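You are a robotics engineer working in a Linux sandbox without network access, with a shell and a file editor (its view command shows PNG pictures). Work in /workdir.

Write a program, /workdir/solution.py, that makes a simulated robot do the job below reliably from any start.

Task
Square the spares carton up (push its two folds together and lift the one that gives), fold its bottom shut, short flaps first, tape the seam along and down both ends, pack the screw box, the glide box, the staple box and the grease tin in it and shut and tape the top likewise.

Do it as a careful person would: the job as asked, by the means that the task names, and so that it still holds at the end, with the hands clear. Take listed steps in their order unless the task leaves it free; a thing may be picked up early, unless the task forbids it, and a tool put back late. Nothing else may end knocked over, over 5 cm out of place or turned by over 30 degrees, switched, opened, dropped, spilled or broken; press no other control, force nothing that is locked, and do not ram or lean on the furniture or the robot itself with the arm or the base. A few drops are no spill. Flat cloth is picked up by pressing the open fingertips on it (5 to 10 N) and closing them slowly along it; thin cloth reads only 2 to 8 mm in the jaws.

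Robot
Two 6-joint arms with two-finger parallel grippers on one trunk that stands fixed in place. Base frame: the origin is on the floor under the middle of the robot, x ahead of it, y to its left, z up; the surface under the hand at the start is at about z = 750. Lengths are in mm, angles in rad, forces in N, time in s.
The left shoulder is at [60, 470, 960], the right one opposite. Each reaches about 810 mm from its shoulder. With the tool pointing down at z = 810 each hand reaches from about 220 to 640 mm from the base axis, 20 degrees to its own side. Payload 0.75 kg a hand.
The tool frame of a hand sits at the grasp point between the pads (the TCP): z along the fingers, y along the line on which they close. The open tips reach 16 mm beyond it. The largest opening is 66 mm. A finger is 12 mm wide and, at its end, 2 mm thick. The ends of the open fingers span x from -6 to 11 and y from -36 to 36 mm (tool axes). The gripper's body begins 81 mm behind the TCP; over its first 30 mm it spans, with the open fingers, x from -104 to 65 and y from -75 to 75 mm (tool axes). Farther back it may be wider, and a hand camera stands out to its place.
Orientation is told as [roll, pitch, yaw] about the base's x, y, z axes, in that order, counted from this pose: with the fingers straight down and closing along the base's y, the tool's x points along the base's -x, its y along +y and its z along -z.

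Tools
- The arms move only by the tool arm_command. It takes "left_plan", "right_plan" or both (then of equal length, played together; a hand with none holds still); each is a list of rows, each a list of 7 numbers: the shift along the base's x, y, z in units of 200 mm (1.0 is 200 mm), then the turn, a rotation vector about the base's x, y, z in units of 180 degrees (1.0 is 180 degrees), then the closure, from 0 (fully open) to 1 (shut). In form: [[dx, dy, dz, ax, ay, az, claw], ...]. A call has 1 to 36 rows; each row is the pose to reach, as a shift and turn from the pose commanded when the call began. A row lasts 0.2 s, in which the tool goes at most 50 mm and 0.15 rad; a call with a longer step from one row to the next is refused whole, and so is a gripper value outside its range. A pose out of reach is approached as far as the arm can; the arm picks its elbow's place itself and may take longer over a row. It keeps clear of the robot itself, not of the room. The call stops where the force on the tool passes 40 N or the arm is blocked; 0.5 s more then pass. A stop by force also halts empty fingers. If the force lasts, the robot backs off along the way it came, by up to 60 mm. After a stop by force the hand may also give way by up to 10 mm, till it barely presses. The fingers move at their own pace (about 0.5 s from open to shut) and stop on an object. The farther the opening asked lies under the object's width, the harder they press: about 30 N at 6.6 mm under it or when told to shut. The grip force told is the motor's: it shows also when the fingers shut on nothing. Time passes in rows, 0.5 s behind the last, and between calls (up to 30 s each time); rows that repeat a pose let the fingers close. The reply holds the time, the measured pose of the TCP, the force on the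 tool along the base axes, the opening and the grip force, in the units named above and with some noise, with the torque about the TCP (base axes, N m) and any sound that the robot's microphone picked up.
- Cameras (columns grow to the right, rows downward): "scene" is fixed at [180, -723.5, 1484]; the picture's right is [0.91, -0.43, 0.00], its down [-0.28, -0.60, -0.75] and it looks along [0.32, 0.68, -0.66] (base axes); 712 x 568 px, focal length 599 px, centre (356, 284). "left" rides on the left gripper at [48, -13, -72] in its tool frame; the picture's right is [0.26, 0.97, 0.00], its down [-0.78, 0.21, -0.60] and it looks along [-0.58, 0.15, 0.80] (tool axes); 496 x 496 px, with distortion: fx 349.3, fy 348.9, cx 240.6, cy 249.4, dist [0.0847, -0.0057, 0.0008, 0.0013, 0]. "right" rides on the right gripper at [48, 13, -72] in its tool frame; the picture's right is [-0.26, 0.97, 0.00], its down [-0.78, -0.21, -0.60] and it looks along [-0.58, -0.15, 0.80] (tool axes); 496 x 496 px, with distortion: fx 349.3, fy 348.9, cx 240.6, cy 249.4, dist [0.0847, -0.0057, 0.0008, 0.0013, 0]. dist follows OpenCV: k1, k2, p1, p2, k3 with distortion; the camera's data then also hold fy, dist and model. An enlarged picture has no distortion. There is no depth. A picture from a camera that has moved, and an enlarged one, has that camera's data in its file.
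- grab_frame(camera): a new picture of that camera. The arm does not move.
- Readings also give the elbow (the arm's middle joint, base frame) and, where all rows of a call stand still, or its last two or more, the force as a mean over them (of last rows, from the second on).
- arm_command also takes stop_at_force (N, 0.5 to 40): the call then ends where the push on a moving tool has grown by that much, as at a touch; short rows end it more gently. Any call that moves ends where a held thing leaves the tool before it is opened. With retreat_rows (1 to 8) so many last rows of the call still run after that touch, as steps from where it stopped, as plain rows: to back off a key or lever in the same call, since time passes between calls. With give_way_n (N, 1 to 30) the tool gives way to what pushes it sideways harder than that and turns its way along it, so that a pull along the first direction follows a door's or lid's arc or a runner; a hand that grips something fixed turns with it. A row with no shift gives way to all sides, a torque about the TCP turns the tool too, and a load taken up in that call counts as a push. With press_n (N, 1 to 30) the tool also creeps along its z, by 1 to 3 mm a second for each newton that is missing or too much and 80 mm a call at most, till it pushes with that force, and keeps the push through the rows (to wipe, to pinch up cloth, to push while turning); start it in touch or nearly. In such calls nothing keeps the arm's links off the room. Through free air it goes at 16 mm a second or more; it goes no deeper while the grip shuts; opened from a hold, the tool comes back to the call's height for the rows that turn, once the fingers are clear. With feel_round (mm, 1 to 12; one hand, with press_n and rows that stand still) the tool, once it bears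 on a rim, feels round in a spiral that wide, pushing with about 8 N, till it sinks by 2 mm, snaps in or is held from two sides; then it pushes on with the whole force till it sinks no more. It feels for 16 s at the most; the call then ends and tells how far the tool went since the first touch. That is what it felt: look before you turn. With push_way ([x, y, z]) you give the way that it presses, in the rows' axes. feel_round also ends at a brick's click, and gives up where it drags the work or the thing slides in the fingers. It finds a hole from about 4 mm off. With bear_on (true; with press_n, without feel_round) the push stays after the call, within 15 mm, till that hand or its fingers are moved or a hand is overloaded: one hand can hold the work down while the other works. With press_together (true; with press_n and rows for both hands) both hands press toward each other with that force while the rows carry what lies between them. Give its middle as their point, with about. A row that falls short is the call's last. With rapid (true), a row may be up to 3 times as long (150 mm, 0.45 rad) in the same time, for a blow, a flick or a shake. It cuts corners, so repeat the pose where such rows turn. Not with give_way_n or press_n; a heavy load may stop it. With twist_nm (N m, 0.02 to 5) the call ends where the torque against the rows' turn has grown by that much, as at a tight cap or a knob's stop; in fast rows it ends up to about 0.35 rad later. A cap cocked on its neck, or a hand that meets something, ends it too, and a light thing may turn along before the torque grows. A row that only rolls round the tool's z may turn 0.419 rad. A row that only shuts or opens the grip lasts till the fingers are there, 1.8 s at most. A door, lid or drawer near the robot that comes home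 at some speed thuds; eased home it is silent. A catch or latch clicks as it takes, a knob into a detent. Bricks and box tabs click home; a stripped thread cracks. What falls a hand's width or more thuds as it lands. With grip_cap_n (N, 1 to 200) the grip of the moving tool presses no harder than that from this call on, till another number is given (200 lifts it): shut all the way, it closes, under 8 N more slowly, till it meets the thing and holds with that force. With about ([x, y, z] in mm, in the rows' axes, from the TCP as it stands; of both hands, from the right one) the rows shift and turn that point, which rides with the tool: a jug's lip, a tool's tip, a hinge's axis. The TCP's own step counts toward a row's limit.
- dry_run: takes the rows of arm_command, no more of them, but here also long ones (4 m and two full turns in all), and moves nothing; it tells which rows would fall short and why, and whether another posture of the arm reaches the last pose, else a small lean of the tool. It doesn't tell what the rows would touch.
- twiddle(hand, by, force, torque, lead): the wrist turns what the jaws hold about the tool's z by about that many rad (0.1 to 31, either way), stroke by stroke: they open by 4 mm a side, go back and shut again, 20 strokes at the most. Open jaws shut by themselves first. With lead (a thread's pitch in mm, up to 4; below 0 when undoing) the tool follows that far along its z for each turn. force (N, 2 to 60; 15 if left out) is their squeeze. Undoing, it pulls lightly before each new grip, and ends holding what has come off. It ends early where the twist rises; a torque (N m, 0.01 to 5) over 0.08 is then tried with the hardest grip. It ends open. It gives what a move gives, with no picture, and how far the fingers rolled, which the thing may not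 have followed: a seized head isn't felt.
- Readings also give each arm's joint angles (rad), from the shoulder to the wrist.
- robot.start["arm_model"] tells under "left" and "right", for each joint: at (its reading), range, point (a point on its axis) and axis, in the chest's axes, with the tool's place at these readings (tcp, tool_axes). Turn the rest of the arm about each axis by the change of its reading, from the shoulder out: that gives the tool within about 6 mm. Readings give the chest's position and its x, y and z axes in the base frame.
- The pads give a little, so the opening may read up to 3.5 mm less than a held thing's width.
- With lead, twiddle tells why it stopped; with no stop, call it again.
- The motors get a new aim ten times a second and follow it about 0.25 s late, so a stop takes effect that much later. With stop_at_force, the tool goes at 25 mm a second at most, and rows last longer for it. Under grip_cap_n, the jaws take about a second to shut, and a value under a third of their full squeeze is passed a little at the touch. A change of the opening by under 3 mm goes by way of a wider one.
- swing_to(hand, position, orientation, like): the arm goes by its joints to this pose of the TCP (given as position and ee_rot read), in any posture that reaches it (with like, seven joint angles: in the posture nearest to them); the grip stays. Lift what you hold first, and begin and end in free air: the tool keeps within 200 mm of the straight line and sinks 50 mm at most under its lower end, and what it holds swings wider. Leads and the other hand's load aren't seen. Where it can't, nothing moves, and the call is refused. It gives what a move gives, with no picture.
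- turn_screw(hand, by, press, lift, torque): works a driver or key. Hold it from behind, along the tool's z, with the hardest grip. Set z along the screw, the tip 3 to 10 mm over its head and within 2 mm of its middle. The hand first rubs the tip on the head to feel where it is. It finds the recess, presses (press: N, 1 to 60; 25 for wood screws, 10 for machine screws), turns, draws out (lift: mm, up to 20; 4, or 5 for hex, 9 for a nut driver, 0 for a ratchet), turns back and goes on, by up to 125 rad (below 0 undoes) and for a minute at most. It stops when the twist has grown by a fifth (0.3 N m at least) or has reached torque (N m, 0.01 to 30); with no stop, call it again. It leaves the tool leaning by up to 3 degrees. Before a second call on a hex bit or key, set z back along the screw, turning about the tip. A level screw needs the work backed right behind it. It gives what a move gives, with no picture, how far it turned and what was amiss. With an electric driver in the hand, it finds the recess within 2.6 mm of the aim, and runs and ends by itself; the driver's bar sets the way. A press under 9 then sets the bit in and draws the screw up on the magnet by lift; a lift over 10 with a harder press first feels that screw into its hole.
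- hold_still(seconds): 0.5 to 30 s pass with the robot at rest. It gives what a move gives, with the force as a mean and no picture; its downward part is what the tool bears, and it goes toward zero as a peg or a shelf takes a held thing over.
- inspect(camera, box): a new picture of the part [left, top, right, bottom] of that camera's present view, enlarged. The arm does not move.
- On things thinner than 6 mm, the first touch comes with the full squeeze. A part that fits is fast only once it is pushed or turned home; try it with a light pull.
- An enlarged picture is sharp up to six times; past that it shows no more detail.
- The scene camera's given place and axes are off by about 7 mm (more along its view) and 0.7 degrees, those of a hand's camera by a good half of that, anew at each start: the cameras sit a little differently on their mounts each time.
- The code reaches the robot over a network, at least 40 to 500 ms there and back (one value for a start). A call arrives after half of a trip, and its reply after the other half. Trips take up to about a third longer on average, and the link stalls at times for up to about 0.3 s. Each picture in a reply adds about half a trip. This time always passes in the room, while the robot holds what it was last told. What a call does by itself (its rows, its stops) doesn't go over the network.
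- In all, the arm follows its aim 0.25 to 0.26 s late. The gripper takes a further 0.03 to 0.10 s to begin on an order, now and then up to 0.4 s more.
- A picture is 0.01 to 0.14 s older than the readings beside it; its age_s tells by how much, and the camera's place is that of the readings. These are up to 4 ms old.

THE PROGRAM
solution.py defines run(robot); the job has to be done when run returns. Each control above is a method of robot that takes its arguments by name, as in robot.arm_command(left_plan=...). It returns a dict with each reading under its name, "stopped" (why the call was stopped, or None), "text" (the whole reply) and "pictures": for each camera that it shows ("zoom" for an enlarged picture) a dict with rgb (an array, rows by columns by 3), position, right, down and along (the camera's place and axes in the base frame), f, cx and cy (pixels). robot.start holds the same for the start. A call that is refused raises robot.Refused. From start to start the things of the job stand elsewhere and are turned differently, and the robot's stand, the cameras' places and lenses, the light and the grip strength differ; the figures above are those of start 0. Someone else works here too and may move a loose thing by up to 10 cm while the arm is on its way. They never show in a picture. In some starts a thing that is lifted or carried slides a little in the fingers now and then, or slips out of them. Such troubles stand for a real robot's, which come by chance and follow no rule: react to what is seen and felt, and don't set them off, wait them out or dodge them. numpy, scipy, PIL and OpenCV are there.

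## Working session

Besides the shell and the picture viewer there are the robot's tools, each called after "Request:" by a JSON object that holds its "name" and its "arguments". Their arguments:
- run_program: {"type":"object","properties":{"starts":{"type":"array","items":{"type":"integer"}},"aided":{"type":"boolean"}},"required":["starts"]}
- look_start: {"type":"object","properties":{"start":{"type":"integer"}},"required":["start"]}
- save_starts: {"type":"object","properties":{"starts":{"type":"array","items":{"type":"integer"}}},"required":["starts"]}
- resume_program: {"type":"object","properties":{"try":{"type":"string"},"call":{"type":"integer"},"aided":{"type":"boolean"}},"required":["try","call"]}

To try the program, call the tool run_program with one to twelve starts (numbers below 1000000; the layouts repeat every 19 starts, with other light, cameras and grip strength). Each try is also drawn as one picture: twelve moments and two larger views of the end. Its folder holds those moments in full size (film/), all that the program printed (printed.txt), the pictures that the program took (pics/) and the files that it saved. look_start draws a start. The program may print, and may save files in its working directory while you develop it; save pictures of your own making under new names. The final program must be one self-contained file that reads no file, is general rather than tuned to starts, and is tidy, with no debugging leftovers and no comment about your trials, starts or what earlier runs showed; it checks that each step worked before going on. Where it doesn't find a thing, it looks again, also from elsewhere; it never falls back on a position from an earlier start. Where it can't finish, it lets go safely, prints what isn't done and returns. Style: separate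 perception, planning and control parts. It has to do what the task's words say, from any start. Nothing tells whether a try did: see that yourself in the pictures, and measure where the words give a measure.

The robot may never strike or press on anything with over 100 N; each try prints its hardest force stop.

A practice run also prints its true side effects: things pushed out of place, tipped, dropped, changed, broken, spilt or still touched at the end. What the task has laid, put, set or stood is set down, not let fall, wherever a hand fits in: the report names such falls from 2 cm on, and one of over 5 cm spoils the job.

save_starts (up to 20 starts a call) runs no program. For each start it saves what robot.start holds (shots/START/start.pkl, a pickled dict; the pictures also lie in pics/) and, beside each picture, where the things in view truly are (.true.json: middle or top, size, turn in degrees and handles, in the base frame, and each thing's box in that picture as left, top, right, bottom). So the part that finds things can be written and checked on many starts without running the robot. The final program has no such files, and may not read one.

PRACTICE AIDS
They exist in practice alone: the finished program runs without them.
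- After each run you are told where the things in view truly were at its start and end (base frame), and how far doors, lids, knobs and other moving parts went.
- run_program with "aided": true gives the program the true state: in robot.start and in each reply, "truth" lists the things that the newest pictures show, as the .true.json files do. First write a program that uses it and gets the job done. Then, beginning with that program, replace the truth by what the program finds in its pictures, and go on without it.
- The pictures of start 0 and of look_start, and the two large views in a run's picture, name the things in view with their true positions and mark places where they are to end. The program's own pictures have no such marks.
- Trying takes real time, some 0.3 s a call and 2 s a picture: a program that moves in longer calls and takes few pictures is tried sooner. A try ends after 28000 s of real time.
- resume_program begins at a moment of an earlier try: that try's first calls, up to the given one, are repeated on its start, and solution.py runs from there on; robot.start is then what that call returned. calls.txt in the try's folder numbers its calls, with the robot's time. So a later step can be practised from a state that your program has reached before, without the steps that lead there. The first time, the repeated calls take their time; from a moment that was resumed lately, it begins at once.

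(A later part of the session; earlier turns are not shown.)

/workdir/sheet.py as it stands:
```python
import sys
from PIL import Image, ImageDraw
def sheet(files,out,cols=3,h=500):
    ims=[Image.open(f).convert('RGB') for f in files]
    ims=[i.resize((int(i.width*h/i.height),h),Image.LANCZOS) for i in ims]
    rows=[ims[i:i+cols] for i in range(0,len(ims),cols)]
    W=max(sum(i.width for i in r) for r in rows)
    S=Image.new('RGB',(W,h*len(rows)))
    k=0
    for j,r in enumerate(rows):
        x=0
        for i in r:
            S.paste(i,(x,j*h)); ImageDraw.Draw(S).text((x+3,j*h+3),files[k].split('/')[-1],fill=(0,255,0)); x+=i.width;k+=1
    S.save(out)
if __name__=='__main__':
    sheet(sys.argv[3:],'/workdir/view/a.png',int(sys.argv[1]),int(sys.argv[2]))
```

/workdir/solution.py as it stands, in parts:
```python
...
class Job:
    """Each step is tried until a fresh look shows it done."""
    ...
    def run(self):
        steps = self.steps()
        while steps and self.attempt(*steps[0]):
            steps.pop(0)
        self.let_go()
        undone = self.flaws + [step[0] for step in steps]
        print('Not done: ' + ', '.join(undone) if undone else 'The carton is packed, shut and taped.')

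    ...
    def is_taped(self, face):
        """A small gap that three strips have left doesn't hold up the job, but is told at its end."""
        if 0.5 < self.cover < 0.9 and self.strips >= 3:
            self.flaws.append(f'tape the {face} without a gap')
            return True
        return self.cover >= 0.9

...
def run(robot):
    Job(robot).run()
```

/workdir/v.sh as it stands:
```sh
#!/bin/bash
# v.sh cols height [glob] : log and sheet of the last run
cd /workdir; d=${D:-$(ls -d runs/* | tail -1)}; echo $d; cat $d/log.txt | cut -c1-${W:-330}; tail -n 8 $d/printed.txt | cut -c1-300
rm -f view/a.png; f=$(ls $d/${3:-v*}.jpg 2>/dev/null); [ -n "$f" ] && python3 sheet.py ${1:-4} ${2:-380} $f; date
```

Request:
{"name": "resume_program", "arguments": {"try": "123_start201", "call": 533, "aided": true}}

```text
start 201: the program ran to its end; ended at 1251 s after 76 calls; force stops 0; side effects: none; picture: runs/126_start201/film.png
truly, at the start (base frame, mm): spares carton middle [370.0, -106.0, 752.0], turned -92.0 degrees; screw box middle [384.0, 136.0, 771.0], turned 96.0 degrees; spares carton inside top [328.0, -105.0, 828.0], turned -92.0 degrees; glide box middle [270.0, 216.0, 781.0], turned 96.0 degrees; staple box middle [372.0, 227.0, 768.0], turned 96.0 degrees; grease tin middle [280.0, 125.0, 774.0], turned 96.0 degrees; picking tray middle [327.0, 176.0, 757.0], turned 96.0 degrees; spares carton left bottom flap middle [289.0, -69.0, 758.0], turned to 0.0 degrees (shut 90.0, open 0.0); spares carton front bottom flap middle [284.0, -104.0, 752.0], turned to 0.0 degrees (shut 90.0, open 0.0); spares carton left wall middle [371.0, -71.0, 758.0], turned to 2.0 degrees (shut 90.0, open 0.0); screw middle [536.0, -26.0, 821.0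], turned -90.0 degrees; spares carton back bottom flap middle [280.0, -253.0, 761.0], turned to 0.0 degrees (shut 90.0, open 0.0); spares carton left top flap middle [454.0, -73.0, 758.0], turned to 0.0 degrees (shut 90.0, open 0.0); spares carton front top flap middle [457.0, -109.0, 752.0], turned to 0.0 degrees (shut 90.0, open 0.0); spares carton back wall middle [366.0, -256.0, 761.0], turned to 178.0 degrees (shut 90.0, open 0.0); cross-head screwdriver middle [566.0, 150.0, 764.0], turned -95.0 degrees
truly, at the end (base frame, mm): spares carton middle [388.0, -103.0, 800.0], turned -55.0 degrees; spares carton left top flap middle [286.0, -89.0, 844.0], turned to 90.0 degrees (shut 90.0, open 0.0); spares carton right top flap middle [369.0, -211.0, 844.0], turned to 90.1 degrees (shut 90.0, open 0.0); spares carton back top flap middle [297.0, -174.0, 848.0], turned to 90.0 degrees (shut 90.0, open 0.0); spares carton left wall middle [263.0, -58.0, 800.0], turned to 87.7 degrees (shut 90.0, open 0.0); spares carton right wall middle [392.0, -241.0, 800.0], turned to 87.7 degrees (shut 90.0, open 0.0); spares carton front top flap middle [357.0, -125.0, 848.0], turned to 90.3 degrees (shut 90.0, open 0.0); spares carton back wall middle [266.0, -196.0, 800.0], turned to 92.3 degrees (shut 90.0, open 0.0); spares carton right bottom flap middle [369.0, -211.0, 755.0], turned to 89.7 degrees (shut 90.0, open 0.0); carton leaflet middle [670.0, -260.0, 963.0], turned -90.0 degrees; picking tray middle [327.0, 176.0, 757.0], turned 96.0 degrees; spares carton back bottom flap middle [297.0, -174.0, 752.0], turned to 90.0 degrees (shut 90.0, open 0.0); red tape gun middle [356.0, -583.0, 779.0], turned -3.0 degrees; spares carton front bottom flap middle [357.0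, -125.0, 752.0], turned to 90.0 degrees (shut 90.0, open 0.0); screw middle [536.0, -26.0, 821.0], turned -90.0 degrees
truly, parts that move: spares carton left bottom flap turns from 90 (shut) to 0 (open) degrees: 0 at the start, 0 to 0 on the way, 0 at the end; spares carton front bottom flap turns from 90 (shut) to 0 (open) degrees: 0 at the start, 0 to 90 on the way, 90 at the end; spares carton left wall turns from 90 (shut) to 0 (open) degrees: 2 at the start, 2 to 87.7 on the way, 87.7 at the end; spares carton back bottom flap turns from 90 (shut) to 0 (open) degrees: 0 at the start, 0 to 90 on the way, 90 at the end; spares carton left top flap turns from 90 (shut) to 0 (open) degrees: 0 at the start, 0 to 90 on the way, 90 at the end; spares carton front top flap turns from 90 (shut) to 0 (open) degrees: 0 at the start, 0 to 90.3 on the way, 90.3 at the end; spares carton back wall turns from 90 (shut) to 0 (open) degrees: 178 at the start, 92.3 to 178 on the way, 92.3 at the end; spares carton back top flap turns from 90 (shut) to 0 (open) degrees: 49.1 at the start, 49.1 to 90.3 on the way, 90 at the end
```

```bash
cd /workdir; W=150 ./v.sh 2 420 'e*'; cat src/*.py > solution.py
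```

```text
runs/126_start201
    hold [-6.9, 4.7, 5.7, -2.2, -2.8, -0.7] m=0.53 d=0.7 first m=0.53 n=1 o=21.7 t=1124 c=10
      true [-5.5, 3.6, 1.6] [1.6, -3.4, -0.2]
     want 143,5,-25 read 146,-4,-32 TRUE 146,-5,-33 lean 26 y-2 t-1 slip -1,1,-1 box 0,-3,1 -0.3 L -3,2,16
     want 128,5,-38 read 129,6,-34 TRUE 128,4,-34 lean 26 y-1 t-2 slip -1,1,-1 box 0,-3,1 -0.3 L -1,1,17
      ~ 1143.1 heard: rip
     want 101,17,-26 read 102,20,-22 TRUE 126,4,-41 lean 22 y1 t-3 slip -7,-2,8 box 0,-3,1 -0.3 L -4,0,18
      ~ 1146.0 heard: rip
     want 103,15,20 read 92,19,24 TRUE 120,-2,3 lean 24 y3 t-2 slip -10,-3,9 box 0,-3,1 -0.3 L -1,0,17
     want 84,10,19 read 77,5,12 TRUE 79,-5,10 lean -1 y2 t-0 slip -4,-1,0 box 0,-3,1 -0.3 L 0,0,18
      ~ 1153.5 heard: rip
     want 75,8,12 read 79,9,11 TRUE 80,-4,10 lean -8 y4 t1 slip -5,-2,-1 box 0,-3,1 -0.3 L 1,-1,17
      ~ 1156.2 heard: rip
     want 21,8,12 read 19,9,11 TRUE 19,-3,10 lean -7 y4 t1 slip -5,-2,-1 box 0,-3,1 -0.3 L 0,1,18
      ~ 1167.0 heard: rip, rip
     want -91,8,12 read -95,8,11 TRUE -95,-2,11 lean -6 y2 t1 slip -3,-2,-1 box 0,-3,1 -0.3 L -12,-3,2
      ~ 1168.7 heard: rip
     want -104,9,12 read -105,8,12 TRUE -105,-1,11 lean -6 y2 t1 slip -3,-2,-1 box 0,-3,1 -0.3 L -10,-3,1
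     want -127,18,-4 read -125,16,-17 TRUE -128,14,-23 lean -54 y6 t4 slip -2,0,-2 box 0,-3,1 -0.3 L -1,-1,22
      ~ 1183.8 heard: rip
     want -106,30,5 read -105,28,2 TRUE -126,10,-27 lean -50 y2 t1 slip 8,-5,-10 box 0,-3,1 -0.4 L -2,0,21
     want -106,30,-13 read -104,28,-11 TRUE -127,9,-41 lean -50 y2 t1 slip 9,-5,-11 box 0,-3,1 -0.4 L -1,-1,20
      ~ 1187.9 heard: rip, snap, rip
     want -106,30,-41 read -104,29,-39 TRUE -124,10,-69 lean -51 y2 t1 slip 9,-5,-10 box 0,-3,1 -0.4 L -1,0,20
      ~ 1190.0 heard: snap
     want -101,30,-46 read -100,31,-41 TRUE -127,10,-67 lean -40 y2 t0 slip 10,-6,-11 box 0,-3,1 -0.6 L -1,-1,20
     want -99,29,-41 read -101,30,-35 TRUE -132,9,-54 lean -29 y2 t-1 slip 10,-5,-11 box 0,-3,1 -0.6 L -1,0,20
     want -150,15,-48 read -149,19,-52 TRUE -174,4,-65 lean -23 y-5 t0 slip 7,-4,-8 box 0,-3,1 -0.6 L -2,0,21
    lay_strip done   t=1194 c=53
    hold [-11.5, -0.3, -2.8, -0.2, -5.4, 0.6] m=0.64 d=1.7 first m=0.64 n=1 o=21.8 t=1217 c=62
      true [-7.3, 1.1, 5.1] [-5.5, -6.0, 2.1]
    put_gun done   t=1238 c=71
    see carton [329,-148,750,-54,92,90,90,90,90] m=0.78 d=0.3 Sc | true 328,-150,800 yaw -55 ltf90 ftf90 lw88 btf90 rtf90 fbf90 rbf90 bbf90 t=1250 c=7
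    cover [1.0, 1.0, 1.0]
taped True []
END t=1250 c=76
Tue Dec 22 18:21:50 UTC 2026
```

View /workdir/view/a.png

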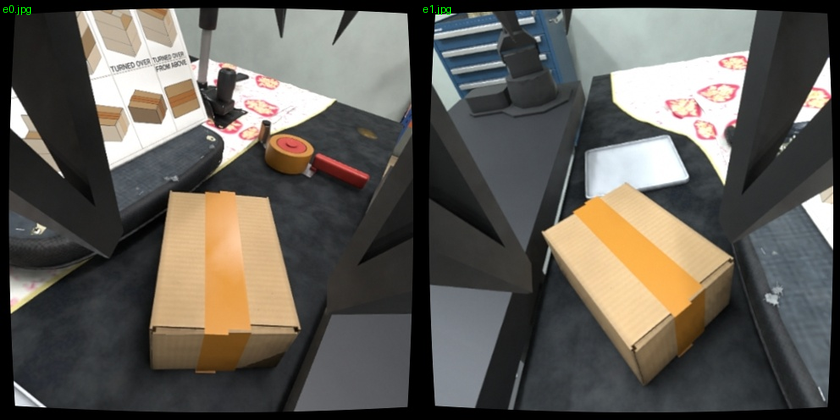

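```bash
cd /workdir; for f in runs/076_start13 runs/078_start0 runs/078_start13 runs/078_start9; do echo "## $f"; grep -n "beyond = \|PLAY = " $f/solution.py | cut -c1-130; grep -E "^    hold|want -1[01][0-9],[0-9]+,-[1-4]" $f/log.txt | sed 's/  */ /g' | cut -c1-110; done
```

```text
## runs/076_start13
927:    PLAY = {1: vec(-3.5, -1, 9), -1: vec(12, -6.5, -9)}  # degrees by which the gun turns between the pads, either way
 hold [-200.5, 33.2, -10.4] [-1.4, -1.8, 0.2] t=526 c=233
 want -106,17,-14 read -102,17,-11 TRUE -126,-29,-38 lean -50 yaw -2.5 tilt 1.0 slip 11,-9,-11 box 2,15,-1 -1.
 want -106,17,-42 read -102,17,-40 TRUE -127,-29,-70 lean -49 yaw -2.7 tilt 1.1 slip 12,-9,-12 box 2,15,-1 -1.
 want -102,18,-46 read -97,21,-39 TRUE -130,-26,-65 lean -38 yaw -1.7 tilt 1.1 slip 11,-9,-12 box 2,15,-1 -1.1
 want -100,17,-41 read -98,21,-34 TRUE -133,-26,-53 lean -28 yaw -1.8 tilt 1.0 slip 12,-10,-12 box 2,15,-1 -1.
 hold [-201.0, 33.3, -11.3] [3.6, -0.6, -0.7] t=683 c=311
 want -106,18,-13 read -100,16,-12 TRUE -126,-31,-46 lean -49 yaw -0.2 tilt 0.0 slip 13,-9,-12 box 2,11,0 -4.3
 want -106,18,-41 read -100,17,-40 TRUE -126,-31,-74 lean -49 yaw -1.9 tilt -0.9 slip 15,-10,-12 box 2,11,0 -4
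 want -102,18,-46 read -94,22,-37 TRUE -126,-29,-65 lean -39 yaw -0.7 tilt 0.1 slip 14,-10,-13 box 2,11,0 -4.3
 want -100,17,-41 read -97,20,-35 TRUE -134,-30,-57 lean -27 yaw -2.0 tilt 0.1 slip 16,-11,-13 box 2,11,0 -4.3
 hold [-199.3, 33.3, -15.4] [4.3, 2.1, -1.6] t=840 c=389
 want -105,17,-13 read -101,19,-9 TRUE -126,-34,-41 lean -50 yaw -1.7 tilt 0.0 slip 14,-11,-12 box 2,10,0 -4.4
 want -105,17,-41 read -100,17,-40 TRUE -126,-38,-74 lean -49 yaw -3.1 tilt -0.0 slip 15,-12,-12 box 2,10,0 -4
 want -101,18,-46 read -95,20,-36 TRUE -128,-36,-66 lean -39 yaw -2.1 tilt 1.0 slip 15,-12,-13 box 2,10,0 -4.4
## runs/078_start0
944:    PLAY = {1: vec(-3.5, -1, 9), -1: vec(12, -6.5, -9)}  # degrees by which the gun turns between the pads, either way
 hold [-201.9, 33.9, -11.0] [-1.1, 0.1, -1.2] t=319 c=154
 want -106,18,-13 read -104,17,-13 TRUE -126,-11,-37 lean -52 y2 t4 slip 6,-7,-9 box 0,-2,2 -0.8 L -2,0,19
 want -106,18,-41 read -103,18,-38 TRUE -127,-14,-64 lean -51 y0 t4 slip 7,-8,-10 box 0,-2,2 -0.8 L -2,0,18
 want -102,18,-46 read -98,21,-43 TRUE -128,-12,-64 lean -39 y-1 t3 slip 8,-9,-10 box 0,-2,2 -0.6 L -2,0,19
 want -100,17,-41 read -100,19,-39 TRUE -132,-13,-55 lean -29 y1 t3 slip 7,-9,-11 box 1,-2,2 -0.8 L -2,1,19
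## runs/078_start13
944:    PLAY = {1: vec(-3.5, -1, 9), -1: vec(12, -6.5, -9)}  # degrees by which the gun turns between the pads, either way
 hold [-201.2, 33.4, -8.9] [-2.0, -2.2, -0.6] t=387 c=179
 hold [-196.3, 32.9, -9.4] [-0.6, -2.0, 0.7] t=512 c=236
 want -107,17,-14 read -103,17,-12 TRUE -126,-13,-41 lean -51 y-3 t2 slip 10,-9,-10 box 3,2,2 -0.2 L -2,-1,19
 want -107,17,-42 read -103,17,-42 TRUE -126,-15,-71 lean -51 y-3 t2 slip 10,-9,-10 box 3,2,2 -0.2 L -2,0,19
 want -103,17,-47 read -99,18,-41 TRUE -127,-13,-65 lean -40 y-2 t2 slip 11,-10,-11 box 3,2,2 -0.2 L 0,0,20
 want -101,16,-41 read -100,19,-35 TRUE -130,-14,-54 lean -30 y-1 t2 slip 10,-10,-11 box 3,2,2 -0.2 L 2,-1,21
## runs/078_start9
944:    PLAY = {1: vec(-3.5, -1, 9), -1: vec(12, -6.5, -9)}  # degrees by which the gun turns between the pads, either way
 hold [-198.9, 32.0, -11.3] [-0.2, -1.5, 2.3] t=355 c=176
 want -106,17,-14 read -115,15,-14 TRUE -126,-13,-39 lean -52 y-0 t3 slip 7,-9,-8 box -3,-3,1 0.1 L 5,-1,20
 want -106,17,-42 read -114,16,-42 TRUE -125,-13,-66 lean -53 y-0 t3 slip 7,-9,-8 box -3,-3,1 0.1 L 4,-1,20
 want -102,18,-46 read -110,19,-42 TRUE -126,-10,-65 lean -41 y-1 t2 slip 9,-9,-8 box -3,-3,1 0.1 L 4,-1,19
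 want -100,17,-41 read -111,19,-36 TRUE -131,-10,-55 lean -31 y-1 t2 slip 9,-9,-8 box -3,-3,1 0.1 L 3,0,20
```

```bash
cd /workdir; cat src/*.py > solution.py; python3 - <<'E'
import solution as S
from types import SimpleNamespace
for covers in ([1], [0.56, 1], [0.56] * 6, [0] * 7):
    j = S.Job.__new__(S.Job); j.flaws, j.cover, j.strips, j.troubles = [], 0, 0, (S.Trouble,); it = iter(covers)
    def work(_): j.strips += 1; j.cover = next(it)
    j.see_carton = j.let_go = lambda: None
    j.steps = lambda: [('tape the top', work, lambda: j.is_taped('top'))]
    print(covers, end=' -> '); j.run(); print('   strips', j.strips)
E
cp -r src old/src_127
```

```text
[1] -> The carton is packed, shut and taped.
   strips 1
[0.56, 1] -> The carton is packed, shut and taped.
   strips 2
[0.56, 0.56, 0.56, 0.56, 0.56, 0.56] -> Not done: tape the top without a gap
   strips 3
[0, 0, 0, 0, 0, 0, 0] -> Not done: tape the top
   strips 6
```

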